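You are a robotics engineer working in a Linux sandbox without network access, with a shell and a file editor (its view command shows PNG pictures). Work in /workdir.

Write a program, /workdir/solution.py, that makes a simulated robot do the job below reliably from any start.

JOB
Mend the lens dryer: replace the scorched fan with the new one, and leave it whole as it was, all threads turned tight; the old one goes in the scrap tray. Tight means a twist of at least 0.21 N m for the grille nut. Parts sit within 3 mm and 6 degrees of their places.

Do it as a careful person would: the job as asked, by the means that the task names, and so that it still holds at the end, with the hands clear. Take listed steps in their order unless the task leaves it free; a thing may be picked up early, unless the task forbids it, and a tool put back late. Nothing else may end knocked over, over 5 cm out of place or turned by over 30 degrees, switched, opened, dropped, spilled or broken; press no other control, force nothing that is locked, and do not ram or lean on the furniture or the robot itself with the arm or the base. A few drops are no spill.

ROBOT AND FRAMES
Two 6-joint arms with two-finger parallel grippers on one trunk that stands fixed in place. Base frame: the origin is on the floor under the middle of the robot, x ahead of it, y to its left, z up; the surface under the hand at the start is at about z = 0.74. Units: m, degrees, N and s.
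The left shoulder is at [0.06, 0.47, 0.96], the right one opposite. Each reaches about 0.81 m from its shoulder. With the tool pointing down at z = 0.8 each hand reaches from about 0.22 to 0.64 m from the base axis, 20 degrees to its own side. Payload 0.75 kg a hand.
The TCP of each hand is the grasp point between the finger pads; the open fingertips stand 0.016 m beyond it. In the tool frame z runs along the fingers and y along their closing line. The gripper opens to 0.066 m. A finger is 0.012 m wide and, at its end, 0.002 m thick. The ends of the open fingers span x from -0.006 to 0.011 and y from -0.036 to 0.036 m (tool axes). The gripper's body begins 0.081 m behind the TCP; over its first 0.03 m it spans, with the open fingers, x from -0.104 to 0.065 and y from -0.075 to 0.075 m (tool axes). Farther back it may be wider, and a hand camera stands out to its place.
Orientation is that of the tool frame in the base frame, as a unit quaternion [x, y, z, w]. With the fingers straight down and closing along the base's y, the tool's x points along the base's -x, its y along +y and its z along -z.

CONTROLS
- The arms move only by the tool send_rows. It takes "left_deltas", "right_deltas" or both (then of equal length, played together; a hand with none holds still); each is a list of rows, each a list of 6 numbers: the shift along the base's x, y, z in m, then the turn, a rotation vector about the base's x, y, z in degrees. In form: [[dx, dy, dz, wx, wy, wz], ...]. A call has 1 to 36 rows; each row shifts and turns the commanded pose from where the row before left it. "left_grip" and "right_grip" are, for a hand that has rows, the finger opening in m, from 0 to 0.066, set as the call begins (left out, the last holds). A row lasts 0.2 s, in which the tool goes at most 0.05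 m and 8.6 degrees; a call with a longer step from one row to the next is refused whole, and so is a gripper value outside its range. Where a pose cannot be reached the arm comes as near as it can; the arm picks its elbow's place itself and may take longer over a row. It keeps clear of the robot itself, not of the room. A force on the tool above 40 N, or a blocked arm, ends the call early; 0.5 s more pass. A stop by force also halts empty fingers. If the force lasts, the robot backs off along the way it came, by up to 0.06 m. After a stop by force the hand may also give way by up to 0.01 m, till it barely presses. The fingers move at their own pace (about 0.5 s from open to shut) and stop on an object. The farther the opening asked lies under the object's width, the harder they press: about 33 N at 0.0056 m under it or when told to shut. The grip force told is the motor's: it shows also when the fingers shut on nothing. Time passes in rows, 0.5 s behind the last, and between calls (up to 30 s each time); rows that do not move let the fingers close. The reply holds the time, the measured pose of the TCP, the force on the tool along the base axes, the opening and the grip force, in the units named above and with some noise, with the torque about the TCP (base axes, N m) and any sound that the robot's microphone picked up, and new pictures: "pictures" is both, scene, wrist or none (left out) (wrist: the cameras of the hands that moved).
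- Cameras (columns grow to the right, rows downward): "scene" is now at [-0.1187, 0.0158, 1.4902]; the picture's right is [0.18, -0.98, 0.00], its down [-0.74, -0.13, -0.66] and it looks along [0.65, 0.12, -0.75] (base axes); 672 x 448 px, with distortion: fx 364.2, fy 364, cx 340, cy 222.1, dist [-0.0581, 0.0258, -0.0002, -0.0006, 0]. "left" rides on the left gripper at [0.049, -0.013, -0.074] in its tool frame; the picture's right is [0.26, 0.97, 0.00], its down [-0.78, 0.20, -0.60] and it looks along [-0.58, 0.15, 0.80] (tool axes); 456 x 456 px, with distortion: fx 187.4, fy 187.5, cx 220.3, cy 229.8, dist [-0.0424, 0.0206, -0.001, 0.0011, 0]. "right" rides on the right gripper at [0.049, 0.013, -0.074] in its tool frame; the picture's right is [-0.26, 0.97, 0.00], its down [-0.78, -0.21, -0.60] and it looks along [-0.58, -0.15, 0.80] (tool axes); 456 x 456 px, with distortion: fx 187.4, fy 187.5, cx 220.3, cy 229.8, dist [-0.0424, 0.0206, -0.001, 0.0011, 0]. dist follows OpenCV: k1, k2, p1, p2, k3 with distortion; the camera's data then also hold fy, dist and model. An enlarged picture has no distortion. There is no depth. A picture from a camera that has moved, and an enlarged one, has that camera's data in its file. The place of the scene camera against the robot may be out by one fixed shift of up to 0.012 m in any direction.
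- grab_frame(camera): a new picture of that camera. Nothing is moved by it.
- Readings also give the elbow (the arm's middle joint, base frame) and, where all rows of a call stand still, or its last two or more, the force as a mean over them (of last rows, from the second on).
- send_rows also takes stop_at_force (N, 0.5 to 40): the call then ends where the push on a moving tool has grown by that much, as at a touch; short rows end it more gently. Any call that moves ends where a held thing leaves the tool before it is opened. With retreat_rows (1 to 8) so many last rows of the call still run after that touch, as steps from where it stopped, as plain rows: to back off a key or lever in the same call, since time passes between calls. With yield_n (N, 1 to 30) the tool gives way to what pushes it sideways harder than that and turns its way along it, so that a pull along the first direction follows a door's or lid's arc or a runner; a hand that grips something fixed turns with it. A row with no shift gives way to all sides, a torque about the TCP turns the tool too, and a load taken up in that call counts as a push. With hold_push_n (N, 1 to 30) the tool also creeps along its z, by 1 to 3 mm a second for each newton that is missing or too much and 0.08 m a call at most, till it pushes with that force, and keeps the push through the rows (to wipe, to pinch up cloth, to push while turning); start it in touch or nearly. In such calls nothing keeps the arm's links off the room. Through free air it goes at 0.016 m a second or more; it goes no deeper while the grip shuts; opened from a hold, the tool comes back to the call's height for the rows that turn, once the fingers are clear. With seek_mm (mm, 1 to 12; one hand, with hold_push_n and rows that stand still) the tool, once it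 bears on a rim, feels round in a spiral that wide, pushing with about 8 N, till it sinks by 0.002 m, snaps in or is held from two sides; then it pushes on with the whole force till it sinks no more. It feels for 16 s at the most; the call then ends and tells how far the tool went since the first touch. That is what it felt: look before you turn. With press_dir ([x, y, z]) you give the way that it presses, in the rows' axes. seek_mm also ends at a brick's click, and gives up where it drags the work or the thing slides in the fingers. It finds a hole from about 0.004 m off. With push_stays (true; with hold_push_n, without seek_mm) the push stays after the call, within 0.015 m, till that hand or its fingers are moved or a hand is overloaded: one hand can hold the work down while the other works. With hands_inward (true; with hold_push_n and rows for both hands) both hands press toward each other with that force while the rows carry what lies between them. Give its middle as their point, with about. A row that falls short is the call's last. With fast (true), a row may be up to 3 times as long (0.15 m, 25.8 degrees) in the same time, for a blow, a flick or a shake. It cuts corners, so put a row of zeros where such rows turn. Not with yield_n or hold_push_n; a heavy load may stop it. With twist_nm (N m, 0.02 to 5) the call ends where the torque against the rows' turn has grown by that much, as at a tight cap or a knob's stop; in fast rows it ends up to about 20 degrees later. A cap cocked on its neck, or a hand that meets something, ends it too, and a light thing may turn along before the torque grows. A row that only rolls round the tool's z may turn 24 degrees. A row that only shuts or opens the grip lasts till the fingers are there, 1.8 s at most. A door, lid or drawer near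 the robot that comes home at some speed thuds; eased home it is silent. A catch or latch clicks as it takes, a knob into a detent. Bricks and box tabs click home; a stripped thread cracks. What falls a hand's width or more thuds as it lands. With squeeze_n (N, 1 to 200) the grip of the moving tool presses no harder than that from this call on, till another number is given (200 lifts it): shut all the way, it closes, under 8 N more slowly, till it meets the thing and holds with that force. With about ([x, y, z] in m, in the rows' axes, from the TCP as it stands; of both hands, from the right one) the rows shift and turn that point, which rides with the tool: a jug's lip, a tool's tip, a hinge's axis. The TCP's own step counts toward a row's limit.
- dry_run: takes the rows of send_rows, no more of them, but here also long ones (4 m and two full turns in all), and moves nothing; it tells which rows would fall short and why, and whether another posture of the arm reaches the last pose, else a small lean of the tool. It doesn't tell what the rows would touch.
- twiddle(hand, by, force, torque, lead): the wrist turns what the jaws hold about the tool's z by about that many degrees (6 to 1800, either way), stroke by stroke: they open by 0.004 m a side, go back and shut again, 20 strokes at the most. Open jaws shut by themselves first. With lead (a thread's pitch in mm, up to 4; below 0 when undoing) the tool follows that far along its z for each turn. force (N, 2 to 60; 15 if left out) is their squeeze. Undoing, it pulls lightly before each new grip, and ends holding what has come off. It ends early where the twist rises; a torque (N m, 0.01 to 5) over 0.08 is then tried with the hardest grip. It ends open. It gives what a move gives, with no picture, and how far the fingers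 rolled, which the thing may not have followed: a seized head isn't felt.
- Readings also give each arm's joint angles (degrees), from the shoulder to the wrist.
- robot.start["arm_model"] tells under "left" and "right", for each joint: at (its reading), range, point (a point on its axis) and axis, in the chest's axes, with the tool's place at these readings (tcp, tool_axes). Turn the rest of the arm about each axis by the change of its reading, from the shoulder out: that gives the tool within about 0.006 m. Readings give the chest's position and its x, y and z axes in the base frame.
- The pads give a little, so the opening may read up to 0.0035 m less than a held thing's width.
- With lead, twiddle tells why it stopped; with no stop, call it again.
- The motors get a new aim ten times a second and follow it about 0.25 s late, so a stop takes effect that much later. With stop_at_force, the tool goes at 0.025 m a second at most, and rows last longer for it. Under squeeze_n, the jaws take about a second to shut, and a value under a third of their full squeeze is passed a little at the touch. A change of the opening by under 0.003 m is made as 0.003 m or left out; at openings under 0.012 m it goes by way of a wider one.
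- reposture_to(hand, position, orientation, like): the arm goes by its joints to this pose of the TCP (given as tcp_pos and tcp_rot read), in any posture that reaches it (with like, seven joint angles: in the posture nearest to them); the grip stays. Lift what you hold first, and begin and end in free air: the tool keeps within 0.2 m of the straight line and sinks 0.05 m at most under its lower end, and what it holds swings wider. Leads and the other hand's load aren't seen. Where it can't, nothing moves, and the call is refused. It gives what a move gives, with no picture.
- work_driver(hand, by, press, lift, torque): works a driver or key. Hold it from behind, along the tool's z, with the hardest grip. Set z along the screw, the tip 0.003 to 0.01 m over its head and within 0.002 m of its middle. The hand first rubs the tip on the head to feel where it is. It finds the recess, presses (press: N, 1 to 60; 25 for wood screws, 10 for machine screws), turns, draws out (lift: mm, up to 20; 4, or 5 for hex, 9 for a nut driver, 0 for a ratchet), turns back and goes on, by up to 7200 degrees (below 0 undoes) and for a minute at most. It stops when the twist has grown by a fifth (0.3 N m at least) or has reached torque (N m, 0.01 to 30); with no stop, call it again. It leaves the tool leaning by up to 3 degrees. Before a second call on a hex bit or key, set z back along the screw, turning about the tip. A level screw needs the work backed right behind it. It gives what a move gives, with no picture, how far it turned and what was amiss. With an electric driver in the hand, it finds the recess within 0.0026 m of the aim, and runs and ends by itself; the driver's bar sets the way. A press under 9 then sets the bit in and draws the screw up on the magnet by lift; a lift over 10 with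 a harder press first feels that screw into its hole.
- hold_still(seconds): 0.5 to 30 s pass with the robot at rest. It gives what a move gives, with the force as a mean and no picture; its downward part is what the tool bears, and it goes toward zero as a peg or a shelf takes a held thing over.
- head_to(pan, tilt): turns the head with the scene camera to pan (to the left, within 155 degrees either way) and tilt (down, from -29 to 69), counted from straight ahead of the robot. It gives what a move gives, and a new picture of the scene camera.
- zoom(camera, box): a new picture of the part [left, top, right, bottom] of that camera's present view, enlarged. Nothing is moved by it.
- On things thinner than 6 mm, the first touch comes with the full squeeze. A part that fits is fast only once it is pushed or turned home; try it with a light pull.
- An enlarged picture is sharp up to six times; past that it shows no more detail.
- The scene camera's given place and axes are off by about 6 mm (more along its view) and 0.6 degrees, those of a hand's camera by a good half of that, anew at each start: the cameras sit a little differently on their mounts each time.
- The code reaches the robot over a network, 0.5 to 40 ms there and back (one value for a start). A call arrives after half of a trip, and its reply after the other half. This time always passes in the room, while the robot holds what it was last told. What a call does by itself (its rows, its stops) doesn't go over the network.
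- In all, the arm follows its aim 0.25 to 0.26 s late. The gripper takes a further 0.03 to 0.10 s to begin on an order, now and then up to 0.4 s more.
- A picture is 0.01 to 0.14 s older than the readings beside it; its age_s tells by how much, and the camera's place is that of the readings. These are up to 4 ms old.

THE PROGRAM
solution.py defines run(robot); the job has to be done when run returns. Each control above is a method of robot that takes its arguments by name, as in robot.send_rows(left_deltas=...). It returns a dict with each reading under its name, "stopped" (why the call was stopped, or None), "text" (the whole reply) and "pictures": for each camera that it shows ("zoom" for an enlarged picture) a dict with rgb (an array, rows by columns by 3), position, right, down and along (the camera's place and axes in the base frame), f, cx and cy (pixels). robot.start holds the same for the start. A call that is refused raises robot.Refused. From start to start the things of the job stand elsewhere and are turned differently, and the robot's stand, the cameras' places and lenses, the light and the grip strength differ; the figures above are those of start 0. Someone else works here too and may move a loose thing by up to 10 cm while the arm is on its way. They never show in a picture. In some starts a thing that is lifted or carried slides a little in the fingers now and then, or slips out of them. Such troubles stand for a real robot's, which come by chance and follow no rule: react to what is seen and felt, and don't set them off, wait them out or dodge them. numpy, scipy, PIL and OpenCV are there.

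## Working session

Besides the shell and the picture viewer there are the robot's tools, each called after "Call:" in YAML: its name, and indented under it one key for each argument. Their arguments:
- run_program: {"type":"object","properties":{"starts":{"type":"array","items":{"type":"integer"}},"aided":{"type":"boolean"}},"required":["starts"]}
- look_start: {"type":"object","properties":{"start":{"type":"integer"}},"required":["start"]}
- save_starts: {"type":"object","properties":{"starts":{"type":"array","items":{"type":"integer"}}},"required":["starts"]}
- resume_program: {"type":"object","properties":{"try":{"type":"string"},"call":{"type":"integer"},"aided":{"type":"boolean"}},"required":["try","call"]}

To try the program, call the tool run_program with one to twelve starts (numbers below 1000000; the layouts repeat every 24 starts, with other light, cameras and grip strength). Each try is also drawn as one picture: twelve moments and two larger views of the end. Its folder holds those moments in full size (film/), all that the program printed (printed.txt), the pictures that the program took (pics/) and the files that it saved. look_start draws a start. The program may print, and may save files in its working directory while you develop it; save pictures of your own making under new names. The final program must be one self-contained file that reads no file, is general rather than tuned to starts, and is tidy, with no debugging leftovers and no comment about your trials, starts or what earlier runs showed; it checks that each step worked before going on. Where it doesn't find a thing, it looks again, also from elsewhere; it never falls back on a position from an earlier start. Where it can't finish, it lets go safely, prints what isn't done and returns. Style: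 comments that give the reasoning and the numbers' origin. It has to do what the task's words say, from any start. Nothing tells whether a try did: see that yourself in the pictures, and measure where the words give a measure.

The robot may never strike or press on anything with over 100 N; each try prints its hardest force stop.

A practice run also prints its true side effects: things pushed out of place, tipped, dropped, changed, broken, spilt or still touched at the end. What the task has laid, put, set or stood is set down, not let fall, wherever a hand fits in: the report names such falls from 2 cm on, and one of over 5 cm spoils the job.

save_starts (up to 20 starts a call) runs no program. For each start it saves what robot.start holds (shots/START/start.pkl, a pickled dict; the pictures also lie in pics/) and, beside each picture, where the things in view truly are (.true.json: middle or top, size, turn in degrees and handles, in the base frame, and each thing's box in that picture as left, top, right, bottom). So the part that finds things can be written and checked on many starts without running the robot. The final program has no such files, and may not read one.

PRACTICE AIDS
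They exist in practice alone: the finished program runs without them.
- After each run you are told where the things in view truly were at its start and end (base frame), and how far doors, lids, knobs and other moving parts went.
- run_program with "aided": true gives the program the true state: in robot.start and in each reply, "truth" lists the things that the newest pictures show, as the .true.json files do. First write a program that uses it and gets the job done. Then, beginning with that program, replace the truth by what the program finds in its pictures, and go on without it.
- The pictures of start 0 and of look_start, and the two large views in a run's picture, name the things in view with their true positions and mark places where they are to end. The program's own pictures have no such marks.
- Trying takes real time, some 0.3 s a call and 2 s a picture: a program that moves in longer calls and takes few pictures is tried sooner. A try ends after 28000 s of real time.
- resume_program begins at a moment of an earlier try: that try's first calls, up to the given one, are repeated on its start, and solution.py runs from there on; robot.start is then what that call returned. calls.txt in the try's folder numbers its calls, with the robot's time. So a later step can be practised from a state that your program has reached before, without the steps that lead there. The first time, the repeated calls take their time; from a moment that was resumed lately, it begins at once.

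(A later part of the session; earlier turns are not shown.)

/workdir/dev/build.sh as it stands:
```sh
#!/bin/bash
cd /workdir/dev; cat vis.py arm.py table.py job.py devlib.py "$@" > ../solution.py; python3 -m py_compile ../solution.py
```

```bash
cd /workdir/dev; sed -n 1,420p job.py
```

```text
STUD_TIP, SHAFT_TIP = 111 * MM, 60 * MM
LOOK_LEVEL, TRAVEL_LEVEL = TABLE + 155 * MM, TABLE + 200 * MM
PAD = np.array([1, 0, 12]) * MM
STROKE, PITCH, THREAD = 324 * DEG, 1 * MM, 6 * MM
TIGHT, TIGHTEN_TO = 0.27, 0.33
LEAN = 37 * DEG
TRUNK = 0.15


def hand_points(opening):
    """Points on the outside of the hand, in the tool frame."""
    finger = np.array([[x, y, z] for z, y, xs in ((16, 3, (-6, 11)), (-20, 18, (-15, 0, 16)), (-48, 35, (-26, 0, 20, 34)),
                                                  (-48, 60, (20, 34))) for x in xs]) * MM + [0, opening / 2, 0]
    body = [[x, y, -81] for x in np.linspace(-104, 65, 12) for y in np.linspace(-75, 75, 11) if x > -45 or abs(y) < 35]
    cameras = [[x, y, z] for x, z in ((35, -62), (50, -62), (68, -62), (80, -95), (-130, -120)) for y in (-30, -15, 0, 15, 30)]
    wrist = [[x, y, z] for z in range(-110, -240, -25) for x in (-45, -15, 15, 45) for y in (-45, -15, 15, 45)]
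    return np.vstack([finger, finger * [1, -1, 1], np.array(body + cameras + wrist) * MM])


class Thing:
    """Something that stands on the table. Its frame lies in the middle of its foot."""
    round, fitted, askew = False, False, False

    def __init__(self, name, solids):
        self.name, self.solids, self.pose, self.last = name, solids, None, np.eye(4)
        self.middle = UP * max(solid.z1 for solid in solids) / 2
        self.outline = np.vstack([shape.outline()[0][::6] for shape in solids[0].shapes]) @ np.eye(2, 3)

    def upright(self, pose):
        """The pose, set level on the table about the thing's middle."""
        return frame([*apply(pose, self.middle)[:2], TABLE], yaw=heading_of(pose[:3, 0]))

    def lying(self, R):
        """The thing's pose when it is turned so and rests on a level surface, over that surface's origin."""
        return frame(UP * ((self.outline @ R[2]).max() + abs(self.middle @ R[2])) - R @ self.middle, R)

    def put(self, pose):
        """Note a new pose. Every thing looks the same after a half turn; its ends keep their names."""
        self.pose = self.last = pose @ frame(yaw=np.pi * (pose[:3, 0] @ self.last[:3, 0] < 0))


class Part(Thing):
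    """A thing with a seat on the base. While it is fitted, it lies on its studs or shaft, lift above that seat."""
    holes, first_lift, play, leans, lost = np.zeros((1, 3)), 0.0, 3.5 * MM, [0], False

    def __init__(self, name, solids, x, z, fitted=True):
        super().__init__(name, solids)
        self.seat, self.fitted, self.lift = frame([x * MM, 0, z * MM]), fitted, 0.0

    def on_base(self):
        return raised(self.seat, self.lift)

    def lose(self, pose):
        """Note that the part has to be looked for, beginning at this pose."""
        self.lost, self.fitted, self.askew, self.pose, self.last = True, False, True, None, pose

    def turn_out(self, pose):
        """Note where the lost part was found. If that is nearly flat on the table, or on edge, it is just so."""
        slant = np.pi - lean_of(pose)
        rest = np.round(slant / (90 * DEG)) * 90 * DEG
        R = turn(unit(np.cross(UP, pose[:3, 2])) * (rest - slant)) @ pose[:3, :3]
        place = frame(self.upright(pose)[:3, 3]) @ self.lying(R)
        rests = np.abs(apply(place - pose, self.outline)).max() < 10 * MM
        self.lost, self.askew = False, rest > 0 or not rests
        self.put(place if rests else pose)

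    def grasps(self, leans):
        """Poses of the tool in the part's frame, leant by so many degrees about the fingers' closing line."""
        return [place @ frame(R=tool_down(0) @ turn([0, -lean * DEG, 0])) @ frame(-PAD)
                for lean in leans for place in self.pad_places(lean * DEG)]


class Nut(Part):
    round, tip, width, opening, first_lift = True, STUD_TIP, 27 * MM, 50 * MM, THREAD
    snug, twist = False, 0.0
    tilts = [[0, 90]]

    def pad_places(self, lean):
        return [frame(UP * (8.5 + 3.5 * np.cos(lean)) * MM)]


class Fan(Part):
    round, tip, width, opening, leans = True, SHAFT_TIP, 16 * MM, 36 * MM, range(0, 31, 5)
    tilts = [[0, 30]]

    def pad_places(self, lean):
        back = 7 * MM * max(np.sin(lean), 0)
        return [frame([back, 0, 21 * MM + back])]


class Plate(Part):
    tip, width, opening, play = STUD_TIP, 23 * MM, 45 * MM, 5 * MM
    holes = np.array([[-60, 0, 0], [60, 0, 0]]) * MM
    tilts = [[0, 25], [25, 0]]

    def pad_places(self, _):
        ear = frame([-55.5 * MM, 0, max(10 * MM, 2 * self.middle[2] - 12 * MM)])
        return [ear, frame(yaw=np.pi) @ ear]


class Job:
    def __init__(self, robot):
        self.robot = robot
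        self.arms = [Arm(robot, side) for side in ("left", "right")]
        self.base, self.tray = Thing("dryer", BASE), Thing("scrap tray", TRAY)
        self.old, self.new = Fan("scorched fan", OLD_FAN, 0, 41.5), Fan("new fan", NEW_FAN, 0, 41.5, fitted=False)
        self.plates = [Plate("fan shroud", SHROUD, 0, 40), Plate("heater plate", HEATER, 0, 68), Plate("top grille", GRILLE, 0, 83)]
        self.nuts = [Nut("first grille nut", NUT, -60, 98), Nut("second grille nut", NUT, 60, 98)]
        self.parts = [self.old, self.new] + self.plates + self.nuts
        self.arm, self.held, self.hold = self.arms[0], None, None
        self.scrapped, self.room, self.leeway = False, None, None
        self.home, self.tries = np.zeros(3), []

    # Where things are

    def place_of(self, thing):
        if thing is self.held:
            return self.arm.pose @ self.hold
        return self.base.pose @ thing.on_base() if thing.fitted else thing.pose

    def goal_of(self, part):
        return raised(self.tray.pose, 4 * MM) if part is self.old else self.base.pose @ part.seat

    def over_tips(self, part):
        """How far the foot of each of the part's holes lies above the tips of the studs or the shaft."""
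        return apply(inv(self.base.pose) @ self.place_of(part), part.holes)[:, 2] - part.tip

    def bodies(self, without=(), seen_from=np.eye(4)):
        things = [thing for thing in [self.base, self.tray] + self.parts if thing not in without]
        return [(thing.solids, inv(seen_from) @ self.place_of(thing)) for thing in things
                if thing is self.held or (self.base if thing.fitted else thing).pose is not None]

    def match(self, thing, picture, camera, guess, doubt, lean=0.5 * DEG, but=None):
        """Fit a thing, with the parts on it, that stands within about doubt of the guess."""
        group = [part for part in self.parts if thing is self.base and part.fitted and part not in (self.held, but)]
        parts = [(thing.solids, np.eye(4))] + [(part.solids, part.on_base()) for part in group]
        guess = inv(camera) @ (guess if thing.askew else thing.upright(guess))
        found = fit(picture, parts, guess, [doubt, doubt, 0.13 * lean, lean, lean, doubt / 0.1], self.bodies([thing] + group, camera),
                    1.3 * doubt * picture.f[0] / np.linalg.norm(guess[:3, 3]), thing.middle)
        if doubt <= 8 * MM or found.share < 0.3:
            return found
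        guesses = [camera @ found.T @ frame(yaw=yaw * DEG) for yaw in ([0] if thing.round else [0, -7, 7])]
        return max((self.match(thing, picture, camera, guess, 8 * MM, lean, but) for guess in guesses), key=Fit.score)

    def least_share(self, thing):
        """The share of a thing's edges that has to show. A lost part may hide much of the dryer."""
        return 0.25 if thing is self.base and any(part.lost for part in self.parts) else 0.45

    def patches(self, thing, picture, camera, height=0.0):
        """The free places at a height over the table where the thing's colour shows; best first."""
        return [point for point in blobs(picture, camera, thing.solids[0], height) if self.is_free(thing, frame(point))]

    def find(self, thing, picture, camera, least_share):
        """Look for a thing on the table in a whole picture: where it was last, then wherever its colour shows."""
        yaws = [0] if thing.round else np.arange(0, 180, 22.5) * DEG
        best = None
        for guesses in [[thing.last]] + [[frame(point, yaw=yaw) for yaw in yaws] for point in self.patches(thing, picture, camera)[:5]]:
            for guess in guesses:
                found = self.match(thing, picture, camera, guess, 30 * MM)
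                if (found.share > least_share and found.count > 50 and self.is_free(thing, camera @ found.T)
                        and (best is None or found.score() > best.score())):
                    best = found
            if best is not None and best.share > 0.8:
                break
        note('find', thing.name, best and (int(best.count), round(float(best.share), 2), (camera @ best.T - thing.last)[:2, 3] / MM))
        if best is not None:
            thing.put(thing.upright(camera @ best.T))
        return best is not None

    def is_free(self, thing, pose):
        """Whether the thing can be there: its middle lies not in the leaflet with its pictures, nor in another thing."""
        middle = apply(pose, thing.middle)
        for solids, T in self.bodies([thing, self.held]):
            local = apply(inv(T), [middle])
            twin = solids is thing.solids and solids[0].shapes[0].distance(local) < 8 * MM
            if twin or any(solid.distance(local) < 0 for solid in solids):
                return False
        return self.leeway is None or lookup(self.leeway, middle) > 10 * MM

    def look_down(self, point, roll=0.0):
        """Bring the nearer hand's camera high over a point, or as near to that as the arm goes."""
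        arm = min(self.arms, key=lambda arm: np.linalg.norm(point - arm.shoulder))
        self.take_turn(arm)
        R = tool_down(arm.facing(point) + roll)
        offset = (point + 15 * MM * R[:, 0] - arm.shoulder)[:2]
        offset = unit(offset) * np.clip(np.linalg.norm(offset), 0.2, 0.62)
        arm.travel(frame([*(arm.shoulder[:2] + offset), TRAVEL_LEVEL], R), TRAVEL_LEVEL, grip=66 * MM)
        return arm

    def glance(self, pan=0, tilt=52):
        """A picture of the head's camera, and that camera's pose."""
        data = self.robot.head_to(pan=pan, tilt=tilt)["pictures"]["scene"]
        picture = Picture(data, white_point(data["rgb"]))
        return picture, picture.told

    def views(self):
        """Pictures of the table from ever more places: from the head first, then from the hands above it."""
        for pan, tilt in (0, 52), (30, 60), (-30, 60):
            for arm in self.arms:
                self.park(arm)
            yield self.glance(pan, tilt)
        for y in [] if self.held else [0.3, 0.1, -0.1, -0.3]:
            yield self.look_down(np.array([0.45, y, TABLE])).shot()

    def loose(self):
        """The things that stand on the table and are still needed, but for the dryer."""
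        parts = [part for part in self.parts if not (part.fitted or part.askew or part is self.held)]
        return [part for part in parts if part is not self.old] if self.scrapped else [self.tray] + parts

    def survey(self):
        """Find all that should stand on the table. A part that does not show is left to a closer search."""
        missing, before = [self.base] + self.loose(), self.base.last
        for thing in missing:
            thing.pose = None
        for picture, camera in self.views():
            missing = [thing for thing in missing if not self.find(thing, picture, camera, self.least_share(thing) + 0.12)]
            if self.room is None:
                self.room, self.leeway = map_table(picture, camera, self.bodies())
            if not missing:
                break
        jump = (self.base.last - before)[:3, 3]
        if np.linalg.norm(jump) > 25 * MM:
            self.home = self.home + jump
        for thing in missing:
            if thing not in self.parts:
                raise Trouble(f"the {thing.name} is nowhere to be seen")
            thing.lose(thing.last)

    def locate(self, part):
        """Search for a lost part: on its seat, where it was last, on the dryer, then wherever its colour shows."""
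        seat = self.base.pose @ part.on_base()
        choice = self.choose(part, seat)
        if choice and np.linalg.norm((part.last - seat)[:2, 3]) < 40 * MM:
            self.hover(choice[0], self.tool_for(choice[0], part, choice[1], seat), None, grip=part.opening)
            if self.is_seated(part):
                part.lost, part.fitted, part.askew = False, True, False
                return
        patches = (point for view in self.views() for point in self.patches(part, *view)[:3])
        searched = []
        for point in itertools.chain([part.last[:3, 3], self.base.pose[:3, 3]], patches):
            if lookup(self.room, point) > -0.1 and all(np.linalg.norm((point - other)[:2]) > 40 * MM for other in searched):
                searched.append(point)
                if self.inspect(part, point):
                    return
        raise Trouble(f"the {part.name} is nowhere to be seen")

    def candidates(self, part, point, picture, camera):
        """Fits of a part that lies at any height and slant near a point; best first."""
        yaws = np.arange(0, 360, 22.5) * DEG
        turns = [turn(UP * yaw) for yaw in yaws[:1 if part.round else 8]]
        turns += [turn(UP * yaw) @ turn(np.r_[tilt, 0] * DEG) for tilt in part.tilts for yaw in yaws]
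        fits = []
        for height, lean in (0, 1.5 * DEG), (35 * MM, 12 * DEG), (90 * MM, 12 * DEG):
            places = [place for place in self.patches(part, picture, camera, height) if np.linalg.norm((place - point)[:2]) < 0.12]
            for place in places[:2] + [np.r_[point[:2], TABLE + height]]:
                fits += [self.match(part, picture, camera, frame(place) @ part.lying(R), 25 * MM, lean) for R in turns]
        fits = [found for found in fits if found.share > 0.45 and self.is_free(part, camera @ found.T)]
        return sorted(fits, key=Fit.score, reverse=True)

    def confirm(self, part, fits, first_camera, picture, camera):
        """The pose, out of the fits from one side, that an enlarged picture from another side bears out; or None."""
        slack = np.diag(np.repeat([5 * MM, 3 * DEG], 3) ** 2)
        pairs = [(first, fit(picture, [(part.solids, np.eye(4))], inv(camera) @ first_camera @ first.T, first.cov + slack,
                             self.bodies([part], camera), 25, part.middle)) for first in fits]
        first, second = max(pairs, key=lambda pair: sum(found.score() * found.share for found in pair))
        note('   confirm', len(fits), '%.2f/%d %.2f/%d' % (first.share, first.count, second.share, second.count))
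        if second.share < 0.45 or second.count < 40:
            return None
        if part in self.nuts and is_flipped(picture, second.T):
            return camera @ second.T @ frame(UP * 18.5 * MM, turn([np.pi, 0, 0]))
        return camera @ second.T

    def inspect(self, part, point):
        """Look for a lost part near a point, from two sides, since one outline leaves a slant's sense open."""
        picture, camera = self.look_down(point, -60 * DEG).shot()
        fits = self.candidates(part, point, picture, camera)
        if not fits:
            return False
        point = apply(camera @ fits[0].T, part.middle)
        pose = self.confirm(part, fits, camera, *self.look_down(point, 60 * DEG).shot(point))
        if pose is None:
            return False
        part.turn_out(pose)
        note('  ', tag(), 'located', part.name, apply(pose, part.middle) / MM, 'axis', pose[:3, 2] * 100, part.askew, truth_of(part.name, point))
        return True

    def see(self, thing, doubt=8 * MM, but=None):
        """Measure a thing under the hand, and the part in the hand."""
        picture, camera = self.arm.shot()
        if self.held:
            self.see_held(picture, camera)
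        lean = 4 if not self.arm.calibrated else 2 if thing.askew else 0.4 if thing is self.base else 1
        found = self.match(thing, picture, camera, thing.pose, doubt, lean * DEG, but)
        note_see(self, thing, found, camera)
        if found.share < self.least_share(thing):
            if thing in self.parts:
                thing.lose(thing.pose)
            raise Trouble(f"the {thing.name} is not where it was")
        thing.put(camera @ found.T)
        return picture, camera

    def see_held(self, picture, camera):
        arm, part, fits = self.arm, self.held, []
        for slip, swing, radius in (2 * MM, 2 * DEG, 12), (6 * MM, 10 * DEG, 30):
            fits.append(fit(picture, [(part.solids, np.eye(4))], inv(arm.mount) @ self.hold, [slip] * 3 + [swing] * 3,
                            self.bodies([part], camera), radius, apply(inv(self.hold), PAD)))
            if fits[-1].share > 0.7:
                break
        found = fits[-1] if fits[-1].share > fits[0].share + 0.15 else fits[0]
        note_held(self, found)
        if found.share < 0.4:
            raise Trouble(f"the {part.name} does not lie in the fingers as it should")
        self.hold = arm.mount @ found.T

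    def is_seated(self, part):
        """Whether the part lies on its studs or shaft, no higher than at the lift that it should have."""
        picture, camera = self.see(self.base, but=part)
        seat, cant = self.base.pose @ part.on_base(), 3 * DEG if part in self.plates else 0.2 * DEG
        found = fit(picture, [(part.solids, np.eye(4))], inv(camera) @ seat,
                    [0.5 * MM, 0.5 * MM, 5 * MM, 0.2 * DEG, cant, 0.2 * DEG], self.bodies([part], camera))
        offset = inv(seat) @ camera @ found.T
        note('      lift %.2f cant %.1f (%.2f)' % (offset[2, 3] / MM, offset[0, 2] / DEG, found.share), offset[:2, 3] / MM, part.name)
        return found.share > 0.4 and np.linalg.norm(offset[:2, 3]) < 3 * MM and apply(offset, part.holes)[:, 2].max() < part.play

    # Choosing arms, grasps and places

    def clearance(self, points, without):
        gap = (lookup(self.leeway, points) + 0.35 * (points[:, 2] - TABLE)).min()
        for solids, T in self.bodies(without):
            local = apply(inv(T), points)
            for solid in solids:
                low = local[local[:, 2] < solid.z1 + gap]
                if len(low):
                    gap = min(gap, solid.distance(low).min())
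        return gap

    def approach(self, arm, part, grasp, place):
        """The cost and the tool's pose of the best way to hold the part so at that place."""
        on_base = place[2, 3] > TABLE + 20 * MM
        rise = max(on_base * (TABLE + part.tip - place[2, 3] + 5 * MM), 10 * MM)
        best = np.inf, None
        for yaw in np.arange(0, 360, 15) * DEG if part.round else [0]:
            tool = place @ frame(yaw=yaw) @ grasp
            roll, lean = arm.polar(tool)[3], lean_of(tool)
            stretch = arm.stretch(raised(tool, rise)) + (0 if on_base else 10 * MM)
            cost = np.exp(stretch / (15 * MM)) + lean / (15 * DEG) + (roll / (150 * DEG)) ** 2
            if (stretch < (0 if on_base else 25 * MM) and arm.bend(tool) > 19 * DEG and lean < LEAN + 3 * DEG
                    and abs(roll) + lean < 170 * DEG and cost < best[0]):
                points = apply(tool, hand_points(part.opening))
                gap = self.clearance(points, [part])
                cost += 3 * np.exp(-gap / (10 * MM))
                if gap > 0 and points[:, 2].min() > TABLE - 2 * MM and points[:, 0].min() > TRUNK and cost < best[0]:
                    best = cost, tool
        return best

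    def tool_for(self, arm, part, grasp, place):
        tool = self.approach(arm, part, grasp, place)[1]
        if tool is None:
            raise Trouble(f"the {arm.side} hand cannot hold the {part.name} at {place[:2, 3].round(2)}")
        return tool

    def choose(self, part, *places, leans=None):
        """The arm and grasp that suit all the places best, or None."""
        options = [(sum(self.approach(arm, part, grasp, place)[0] for place in places), arm, grasp)
                   for arm in self.arms for grasp in part.grasps(leans or part.leans)]
        cost, arm, grasp = min(options, key=lambda option: option[0])
        return (arm, grasp) if np.isfinite(cost) else None

    def free_spot(self, part, R, users):
        """The pose, turned so, on the bare table near the dryer where each (arm, grasp) of the users can hold the part."""
        cells = CELLS[::5, ::5].reshape(-1, 3)
        rims = cells[:, None] + np.vstack([part.outline, part.outline / 2]) @ R.T
        room = lookup(self.room, rims).min(1) + 10 * MM
        for solids, T in self.bodies([part]):
            for shape in solids[0].shapes:
                room = np.minimum(room, shape.distance(apply(inv(T), rims.reshape(-1, 3))).reshape(len(cells), -1).min(1))
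        remote = (np.linalg.norm(cells[:, :2] - self.base.pose[:2, 3], axis=1) + 5 * np.maximum(45 * MM - room, 0)) / (40 * MM)
        best = np.inf, None
        for k in np.argsort(remote):
            if room[k] > 20 * MM and remote[k] < best[0]:
                place = frame(cells[k]) @ part.lying(R)
                cost = remote[k] + sum(self.approach(arm, part, grasp, place)[0] for arm, grasp in users)
                if cost < best[0]:
                    best = cost, place
        if best[1] is None:
            raise Trouble(f"there is no room to lay the {part.name} down")
        return best[1]

    # Handling

    def park(self, arm):
        if not arm.parked:
            arm.travel(frame([0.3, arm.shoulder[1], 1.0], tool_down(0)), TRAVEL_LEVEL)
            arm.parked = True

    def take_turn(self, arm):
        """Only one arm at a time is over the table."""
        if arm is not self.arm:
            self.park(self.arm)
        self.arm, arm.parked = arm, False

    def hover(self, arm, tool, thing, **options):
        """Bring the hand over a tool pose, above all that stands there, and look at the thing."""
        self.take_turn(arm)
        near = np.linalg.norm((tool - arm.pose)[:2, 3]) < 0.13
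        arm.travel(raised(tool, LOOK_LEVEL - tool[2, 3]), LOOK_LEVEL if near else TRAVEL_LEVEL, **options)
        if thing:
            self.see(thing, 25 * MM)

    def register(self, arm):
        """A first look at the dryer ties this arm's readings to the places that the head has seen."""
        if not arm.calibrated:
            place = self.base.upright(self.base.pose)
            R = tool_down(arm.facing(place[:3, 3]))
            self.hover(arm, frame(place[:3, 3] + 30 * MM * R[:, 0], R), self.base)
            arm.calibrate(place @ inv(self.base.pose) @ arm.pose)
            note('   offsets', arm.offsets / DEG, arm.shift / MM)
            self.base.put(place)
```

```bash
cd /workdir/dev; sed -n 420,810p job.py; cat devlib.py; cat s.sh dr.sh
```

```text
            self.base.put(place)

    def grip(self, part, tool):
        arm = self.arm
        if not (arm.settle(tool, PAD, 1.2 * MM) or arm.settle(raised(tool, 3.5 * MM), PAD, 1.2 * MM)):
            raise Trouble(f"the fingers met something on their way to the {part.name}")
        arm.relax()
        arm.nudge(grip=0)
        if abs(arm.width - part.width) > 3.5 * MM:
            part.lose(self.place_of(part))
            raise Trouble(f"the fingers did not close on the {part.name}")
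        arm.least_width = part.width - 4 * MM

    def take(self, part):
        self.hold, self.held = inv(self.arm.pose) @ self.place_of(part), part
        show(self.arm, 'gripped')
        part.fitted, part.lift = self.place_of(part)[2, 3] > TABLE + 25 * MM, part.first_lift
        if part.fitted:
            self.draw_off(part)
        part.fitted, part.askew, part.pose = False, False, None

    def let_go(self, part):
        self.arm.nudge(grip=part.opening)
        self.held = None

    def come_down(self, part, thing, goal):
        """Lower the open fingers round the part; the goal is worked out anew after each look."""
        arm = self.arm
        for height in 22 * MM, 0:
            if np.linalg.norm((goal() - arm.pose)[:2, 3]) > 8 * MM:
                arm.move(raised(goal(), arm.pose[2, 3] - goal()[2, 3]))
            arm.move(raised(goal(), height), 0.1 if height else 0.03)
            if height:
                self.see(thing)

    def pick(self, part, arm, grasp):
        thing = self.base if part.fitted else part
        tool = self.tool_for(arm, part, grasp, self.place_of(part))
        grasp = inv(self.place_of(part)) @ tool
        self.hover(arm, tool, None if part.askew else thing, grip=part.opening)
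        self.come_down(part, thing, lambda: self.place_of(part) @ grasp)
        self.grip(part, self.place_of(part) @ grasp)
        self.take(part)

    def draw_off(self, part):
        """Lift the held part off its studs or shaft, and see that the dryer has not come up with it."""
        arm = self.arm
        clear = lambda: self.over_tips(part).max()
        for _ in range(12):
            if clear() > 3 * MM or arm.force[2] < -16:
                break
            arm.slide(min(5 * MM - clear(), 12 * MM))
            show(arm, 'draw')
        self.see(self.base)
        note_rel(self, 'drawn')
        if clear() < -1 * MM:
            raise Trouble(f"the {part.name} does not come off")

    def touch_down(self, travel):
        """Sink till something bears the held part: the force rises, or the hand falls behind its aim."""
        arm = self.arm
        start, free = arm.pose[2, 3], min(arm.force[2], 4)
        for sunk in np.arange(3 * MM, travel, 3 * MM):
            arm.slide(-3 * MM)
            show(arm, 'sink')
            if arm.force[2] > max(free + 4, 7) or arm.pose[2, 3] > start - sunk + 5 * MM:
                return
        raise Trouble(f"nothing bears the {self.held.name}")

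    def lay(self, part, place, thing=None):
        """Set the held part down at a place on the table, or in a thing that stands there."""
        arm = self.arm
        tool = self.tool_for(arm, part, inv(self.hold), place)
        place = tool @ self.hold
        offset = inv(thing.pose) @ place if thing else None
        self.hover(arm, tool, thing)
        if thing:
            place = thing.pose @ offset
        else:
            self.see_held(*arm.shot())
        tool = place @ inv(self.hold)
        too_high = lambda height: arm.pose[2, 3] > tool[2, 3] + height
        arm.move(raised(tool, 20 * MM))
        if not too_high(35 * MM):
            arm.move(raised(tool, 9 * MM), 0.03)
            self.touch_down(35 * MM)
        note('      laid at %.1f' % ((arm.pose[2, 3] - tool[2, 3]) / MM))
        if too_high(10 * MM):
            raise Trouble(f"something is in the way where the {part.name} was to lie")
        part.pose = part.last = self.place_of(part)
        self.let_go(part)
        arm.move(raised(arm.pose, 45 * MM))
        if place[2, 2] > np.cos(5 * DEG):
            self.see(part)
        else:
            part.lose(part.pose)

    def thread(self, part, lift):
        """Lower the held part over its studs or shaft till it lies about lift above its seat."""
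        arm = self.arm
        tool = self.tool_for(arm, part, inv(self.hold), self.goal_of(part))
        seat = frame(part.seat[:3, 3], yaw=heading_of((inv(self.base.pose) @ tool @ self.hold)[:3, 0]))
        entry = part.tip - seat[2, 3]
        goal = lambda height: self.base.pose @ frame([x, y, height]) @ seat @ inv(self.hold)
        height = lambda: entry + self.over_tips(part).mean()
        self.hover(arm, tool, self.base)
        asides = np.array([[0, 0], [0, 0], [1, 0], [-1, 0], [0, 1], [0, -1]]) * 1.5 * MM
        for x, y in asides:
            arm.move(goal(entry + 12 * MM), 0.06)
            self.see(self.base)
            arm.move(goal(entry + 4 * MM), 0.02)
            self.see(self.base)
            point = apply(self.hold, part.holes.mean(0))
            arm.settle(goal(entry + 3 * MM), point, 0.9 * MM)
            note_rel(self, 'aligned')
            for _ in range(6):
                if height() < entry - 1 * MM:
                    break
                arm.steer(goal(height()), point, 1.5 * MM)
                note_rel(self, 'sink')
            arm.slide(-6 * MM)
            self.see_held(*arm.shot())
            note_rel(self, 'entered')
            if self.over_tips(part).max() < -3.5 * MM:
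                break
            arm.unload()
        else:
            raise Trouble(f"the {part.name} does not go on")
        part.fitted = True
        for x, y in np.tile(asides, (2, 1)):
            if height() < lift + (8 if arm.force[2] > 9 else 5) * MM:
                break
            if arm.force[2] > 9:
                arm.unload()
                arm.steer(goal(height()), point)
            arm.slide(-min(height() - lift - 2 * MM, 12 * MM))
            note_rel(self, 'down')
        if arm.force[2] < 7:
            self.touch_down(20 * MM)
        note_rel(self, 'borne')

    # Nuts

    def stroke_start(self, arm, nut, roll):
        """The tool's pose round a fitted nut, with the wrist rolled so far from its middle."""
        place = apply(self.base.pose @ nut.seat, UP * nut.lift)
        return frame(place, yaw=arm.facing(place) + roll) @ nut.grasps([0])[0]

    def shortfall(self, nut, shift=0.0):
        """By how much the better arm fails to reach over the nut's stud, were the dryer shifted lengthwise."""
        tool = self.base.pose @ frame([shift + nut.seat[0, 3], 0, nut.tip + 5 * MM]) @ nut.grasps([0])[0]
        return min(arm.stretch(tool) for arm in self.arms)

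    def reach_round(self, nut, roll):
        choice = self.choose(nut, self.place_of(nut))
        if choice is None:
            raise Trouble(f"no hand gets at the {nut.name}")
        arm = choice[0]
        self.hover(arm, self.stroke_start(arm, nut, roll), self.base, grip=nut.opening)
        self.come_down(nut, self.base, lambda: self.stroke_start(arm, nut, roll))
        return arm

    def grip_for_stroke(self, nut, roll, origin):
        """Look and grip. A nut that sits off the roll's axis cranks the dryer along, so the grip goes part of that way back."""
        self.see(self.base)
        back = (origin - self.place_of(nut))[:3, 3] * [0.25, 0.25, 0]
        self.grip(nut, frame(unit(back) * min(np.linalg.norm(back), 1.8 * MM)) @ self.stroke_start(self.arm, nut, roll))

    def unscrew(self, nut):
        arm, rise = self.reach_round(nut, -STROKE / 2), PITCH * STROKE / (2 * np.pi)
        nut.snug, nut.twist, nut.lift = False, 0.0, min(nut.lift, THREAD - rise)
        origin = self.place_of(nut)
        while True:
            self.grip_for_stroke(nut, -STROKE / 2, origin)
            if nut.lift > THREAD:
                arm.roll(STROKE / 2)
                return self.take(nut)
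            arm.roll(STROKE, rise)
            show(arm, 'turned')
            nut.lift += rise
            self.let_go(nut)
            arm.roll(-STROKE, step=20 * DEG)

    def screw_down(self, nut):
        arm, rise = self.reach_round(nut, STROKE / 2), PITCH * STROKE / (2 * np.pi)
        origin = self.place_of(nut)
        for _ in range(10):
            self.grip_for_stroke(nut, STROKE / 2, origin)
            stopped = arm.roll(-STROKE, -rise, twist_nm=0.12)
            show(arm, 'turned')
            self.let_go(nut)
            if stopped:
                arm.move(raised(arm.pose, LOOK_LEVEL - arm.pose[2, 3]))
                arm.anchor()
                nut.lift = 0.0
                nut.snug = self.is_seated(nut)
                break
            nut.lift = max(nut.lift - rise, rise)
            arm.roll(STROKE, step=20 * DEG)
        if not nut.snug:
            nut.lift = THREAD / 2
            raise Trouble(f"the {nut.name} does not run down to the grille")

    def tighten(self, nut):
        arm, idle, twists = self.reach_round(nut, 80 * DEG), [], []
        for _ in range(4):
            arm.roll(-5 * DEG)
            idle.append(arm.twist)
        self.see(self.base)
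        self.grip(nut, self.stroke_start(arm, nut, 60 * DEG))
        for _ in range(50):
            arm.roll(-2.5 * DEG)
            twists.append(arm.twist - np.mean(idle))
            nut.twist = max(nut.twist, sum(twists[-2:]) / 2)
            if nut.twist > TIGHTEN_TO or sum(twist > 0.2 for twist in twists) > 7:
                break
        note('   twists', np.round(idle, 2).tolist(), np.round(twists, 2).tolist(), truth_of(nut.name, arm.pose[:3, 3]), truth_of('dryer'))
        self.let_go(nut)
        if nut.twist < TIGHT:
            nut.snug = False
            raise Trouble(f"the {nut.name} takes a twist of only {nut.twist:.2f} N m")

    def draw_dryer(self, shift):
        """Slide the dryer lengthwise by its nearer nut; that way it neither tips nor twists the nut."""
        nut = min((nut for nut in self.nuts if nut.fitted), key=self.shortfall)
        arm = self.reach_round(nut, 0)
        self.grip(nut, self.stroke_start(arm, nut, 0))
        way = frame(self.base.pose[:3, 0] * (shift + np.sign(shift) * 4 * MM))
        arm.move(way @ arm.pose, 0.02)
        show(arm, 'drawn')
        self.let_go(nut)
        self.base.put(way @ self.base.pose)
        self.hover(arm, arm.pose, self.base)

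    def bring_in_reach(self, nut):
        for shift in sorted(np.arange(-90, 91, 5) * MM, key=abs):
            if abs(shift) > 12 * MM and self.shortfall(nut, shift) < -12 * MM and any(other.fitted for other in self.nuts):
                return self.draw_dryer(shift)
        raise Trouble(f"the {nut.name}'s stud is out of reach")

    def way_home(self):
        return apply(inv(self.base.pose), self.home)[0]

    def put_back(self, _):
        self.draw_dryer(self.way_home())

    # The steps of the job

    def put_down(self, part):
        """Lay the held part on the table: upright if the hand can lean so far, and where it can be fetched from."""
        arm, grasp = self.arm, inv(self.hold)
        view = self.glance()
        for thing in self.loose():
            self.find(thing, *view, 0.8)
        users, tilt = [(arm, grasp)], lean_of(grasp) - LEAN
        R = turn(UP * heading_of(self.place_of(part)[:3, 0]))
        if tilt > 0:
            R = turn(UP * arm.facing(self.base.pose[:3, 3])) @ turn([tilt, 0, 0])
        elif self.approach(arm, part, grasp, self.goal_of(part))[1] is None:
            users += filter(None, [self.choose(part, self.goal_of(part))])
        place, room = self.free_spot(part, R, users), self.room
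        self.room = np.minimum(room, np.linalg.norm(CELLS - place[:3, 3], axis=-1) - 20 * MM)
        self.lay(part, place)
        self.room = room

    def pick_up(self, part):
        """Take a part however it lies, from as near to its top side as a hand gets; laying it down then turns it up."""
        for lean in 0, 15, 35, 70, 80, 90, 100, 110, 143, 160, 180:
            if choice := self.choose(part, self.place_of(part), leans={lean, -lean}):
                return self.pick(part, *choice)
        raise Trouble(f"no hand gets at the {part.name}")

    def bring(self, part):
        """Take a part to its goal. If no one hand reaches both places, it is only picked up, to be handed on by the table."""
        choice = self.choose(part, self.place_of(part), self.goal_of(part))
        if choice is None:
            return self.pick_up(part)
        self.pick(part, *choice)
        if part is self.old:
            self.lay(part, self.goal_of(part), self.tray)
            self.scrapped = True
            return
        self.thread(part, part.first_lift)
        self.let_go(part)
        self.arm.slide(20 * MM, 0.05)
        self.hover(self.arm, self.arm.pose, None)
        if not self.is_seated(part):
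            part.lose(self.place_of(part))
            raise Trouble(f"the {part.name} has not gone down to its place")

    def next_step(self):
        if self.held:
            return self.put_down, self.held
        for part in sorted(self.parts, key=lambda part: part.lost):
            if part.askew:
                return self.locate if part.lost else self.pick_up, part
        near, far = sorted(self.nuts, key=self.shortfall)
        if self.old.fitted:
            for part in [far, near] + self.plates[::-1]:
                if part.fitted and part in self.nuts:
                    return self.unscrew if self.shortfall(part) < 0 else self.bring_in_reach, part
                if part.fitted:
                    return self.pick_up, part
        if not self.scrapped:
            return self.bring, self.old
        for part in [self.new] + self.plates:
            if not part.fitted:
                return self.bring, part
        for nut in sorted([near, far], key=lambda nut: not nut.fitted):
            if not nut.snug:
                if self.shortfall(nut) > 0:
                    return self.bring_in_reach, nut
                return self.screw_down if nut.fitted else self.bring, nut
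        if far.twist < TIGHT:
            return self.tighten if self.shortfall(far) < 0 else self.bring_in_reach, far
        if abs(self.way_home()) > 18 * MM and self.shortfall(near, self.way_home()) < -5 * MM:
            return self.put_back, self.base
        if near.twist < TIGHT:
            return self.tighten, near

    def back_off(self):
        """Get the working hand free after a trouble: it keeps a loose part, and leaves one that is on the dryer."""
        arm, part = self.arm, self.held
        arm.least_width = 0.0
        arm.nudge()
        gone = part and arm.width < part.width - 4 * MM
        if gone or part and part.fitted:
            if not gone:
                self.touch_down(part.tip)
            part.lose(self.place_of(part))
            self.held = None
        if self.held:
            arm.least_width = part.width - 4 * MM
        else:
            arm.nudge(grip=min(max(arm.width, 16 * MM) + 20 * MM, 50 * MM))
        arm.move(raised(arm.pose, max(TRAVEL_LEVEL - arm.pose[2, 3], 0)))
        arm.anchor()

    def work(self):
        self.survey()
        for arm in self.arms:
            self.register(arm)
        while step := self.next_step():
            note_step(self, step)
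            self.tries.append(step[0].__name__ + step[1].name)
            if self.tries.count(self.tries[-1]) > 6:
                return
            step[0](step[1])

    def set_down_here(self):
        """The last resort for a part that is still in the hand: sink till something bears it, and only then open."""
        if self.held:
            self.touch_down(self.place_of(self.held)[2, 3] - TABLE + 20 * MM)
            self.let_go(self.held)

    def undone(self):
        """What is still missing of the job."""
        missing = [] if self.scrapped else [f"the {self.old.name} is not in the {self.tray.name}"]
        missing += [f"the {part.name} is not fitted" for part in self.parts if part is not self.old and not part.fitted]
        return missing + [f"the {nut.name} was not turned tight" for nut in self.nuts if nut.twist < TIGHT]

    def attempt(self, *steps):
        """Take the steps in turn; it tells whether they all came off."""
        try:
            for step in steps:
                step()
        except (Trouble, self.robot.Refused, np.linalg.LinAlgError) as trouble:
            note(tag(), 'TROUBLE')
            print(f"Trouble: {trouble}.")
            return False
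        return True

    def run(self):
        finished = self.attempt(self.work)
        for _ in range(11):
            finished = finished or self.attempt(self.back_off, self.work)
        if self.held or not finished:
            self.attempt(self.back_off, lambda: self.held and self.put_down(self.held))
            self.attempt(self.set_down_here)
        for arm in sorted(self.arms, key=lambda arm: arm is not self.arm):
            self.attempt(lambda: self.park(arm))
        for item in self.undone():
            print(f"Not done: {item}.")
        note(tag(), 'END t%.0f' % self.arm.reply['time'], self.next_step() is None)


import pickle, time, os, traceback, sys, copy
np.set_printoptions(precision=1, suppress=True, linewidth=200, floatmode='fixed')
LOG = []; SNAP = {}; JOB = []
def things_of(j): return [j.base, j.tray] + j.parts
def dumps():
    if not JOB: return None
    j = JOB[0]; T = things_of(j)
    rest = {k: v for k, v in j.__dict__.items() if k not in ('robot', 'arms', 'arm', 'held', 'base', 'tray', 'old', 'new', 'plates', 'nuts', 'parts', 'room', 'leeway')}
    return pickle.dumps(dict(arms=[{k: v for k, v in a.__dict__.items() if k not in ('robot', 'reply', 'lens', 'play')} for a in j.arms], arm=j.arms.index(j.arm),
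        held=T.index(j.held) if j.held else None, things=[{k: v for k, v in t.__dict__.items() if k not in ('solids', 'outline')} for t in T], rest=rest))
def restore(robot, d, n, start=None):
    S = pickle.load(open('/workdir/runs/%s/snap.pkl' % d, 'rb'))
    class R0: start = S['start']; Refused = Exception
    j = Job(R0); s = pickle.loads(S[n]); j.robot = robot; T = things_of(j)
    for a, x in zip(j.arms, s['arms']):
        a.__dict__.update(x); a.robot = robot
        if a.side + '_tcp_pos' in (start or robot.start): a.read(start or robot.start)
        if 'skew' in x: P = a.chain(a.q)[0]; a.calibrate(frame(P[:3, 3] + a.shift, a.skew @ P[:3, :3]))
    for t, x in zip(T, s['things']): t.__dict__.update(x)
    j.__dict__.update(s['rest']); j.arm = j.arms[s['arm']]; j.held = None if s['held'] is None else T[s['held']]
    j.room, j.leeway = S['maps']; SNAP['start'] = S['start']
    return j
def resume(robot, d, n):
    j = restore(robot, d, n); LOG.extend([('none', {}, {})] * n); JOB.append(j); return j
def note(*a): print(*a)
def note_fit(f, edges, miss, sure): f.edges, f.miss, f.sure, f.good = edges, miss, sure, (sure > 0.3) & (np.abs(miss) < 1.5)
def tag(): return '#%d' % (len(LOG) - 1)
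def truth_of(name, near=None):
    ts = [t for t in (LOG[-1][2].get('truth', []) if LOG else []) if 'centre' in t and t['name'].startswith(name.replace('first ','').replace('second ',''))]
    if near is not None: ts.sort(key=lambda t: np.linalg.norm(np.array(t['centre'])[:2] - near[:2]))
    return ' true %s y%s t%s' % (np.array(ts[0]['centre']) * 1000, ts[0].get('yaw'), ts[0].get('tilt')) if ts else ''
def note_see(j, thing, f, cam):
    T = cam @ f.T
    print('  ', tag(), 'see', thing.name, '%.2f/%d' % (f.share, f.count), (T[:3, 3] - UP * TABLE) / MM, 'y%.1f' % (heading_of(T[:3, 0]) / DEG), 'tilt', T[:2, 2] / DEG, truth_of(thing.name, T[:3, 3]))
def note_held(j, f):
    H = j.arm.mount @ f.T; p = apply(inv(j.hold), PAD)
    print('  ', tag(), 'held', j.held.name, '%.2f/%d' % (f.share, f.count), 'pad at', (apply(H, apply(inv(j.hold), PAD)) - PAD) / MM, rotvec(H[:3, :3] @ j.hold[:3, :3].T) / DEG, 'org', H[:3, 3] / MM, 'ax', H[:2, 2] / DEG)
def note_rel(j, t):
    T = inv(j.base.pose @ j.held.seat) @ j.place_of(j.held); h = j.held.holes
    print('  ', tag(), t, ((apply(T, h) - h) / MM).ravel(), 'tilt', T[:2, 2] / DEG, 'F', j.arm.force, 'w%.1f' % (j.arm.width / MM))
def note_step(j, step): print(tag(), 'STEP', step[0].__name__, step[1].name, 't%.0f' % j.arm.reply['time'])
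class Rec:
    def __init__(s, robot):
        s._r = robot; s.start = dict(robot.start); s.Refused = robot.Refused; LOG.append(('start', {}, s.start)); SNAP['start'] = s.start
    def __getattr__(s, name):
        def f(**k):
            o = getattr(s._r, name)(**k); LOG.append((name, k, o)); SNAP[len(LOG) - 1] = dumps()
            ex = [l for l in o['text'].split('\n') if l.strip() and not l.startswith(('left', 'right', 'time', 'chest', 'head', 'pictures', 'truth', 'stops so far'))]
            if ex and name not in ('zoom', 'grab_frame', 'head_to'): print('  #%d !! %s:' % (len(LOG) - 1, name), ' | '.join(ex)[:300])
            return o
        return f
def show(arm, t=''):
    T = arm.pose
    print('  ', tag(), t, arm.side[0], T[:3, 3] / MM, 'tilt', T[:2, 2] / DEG, 'az %.1f' % (heading_of(-T[:3, 0]) / DEG), 'F', arm.force, 'Tz %.2f' % arm.torque[2], 'w %.1f' % (arm.width / MM))
def main(robot):
    JOB.append(Job(robot)); JOB[0].run()
def run(robot):
    r = Rec(robot); sys.stdout = open('out.txt', 'w', buffering=1)
    try: main(r); robot.head_to(pan=25, tilt=52)
    except Exception: print('\n'.join(l for l in traceback.format_exc().split('\n') if l.strip(' ~^'))[-500:])
    finally:
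        if JOB: SNAP['maps'] = JOB[0].room, JOB[0].leeway
        pickle.dump(LOG, open('log.pkl', 'wb')); pickle.dump(SNAP, open('snap.pkl', 'wb'))
#!/bin/bash
# s.sh RUN : one line of steps, and the troubles of each try
for d in /workdir/runs/$1*; do echo "== $(basename $d) $(grep -c STEP $d/out.txt) steps, $(grep -c entered $d/out.txt) entries; $(grep -E 'END' $d/out.txt)"; grep -E -A1 'TROUBLE' $d/out.txt | grep -v '^--' | paste - - | sed 's/TROUBLE\tTrouble://' | cut -c1-130; grep -A12 -E 'Traceback|File "' $d/out.txt | tail -4 | cut -c1-200; done
#!/bin/bash
# dr.sh RUN : the dryer's pose at each step
for d in /workdir/runs/$1*; do echo "== $(basename $d)"; awk '/see dryer/ {p=$0; sub(/.*[0-9] \[/,"",p); match($0,/\[[^]]*\] y[-0-9.]*/); p=substr($0,RSTART,RLENGTH)} /STEP|END/ {print p, "|", $0}' $d/out.txt | tr -s ' '; done
```

```bash
cd /workdir/dev; ./build.sh
```

```text
(no output)
```

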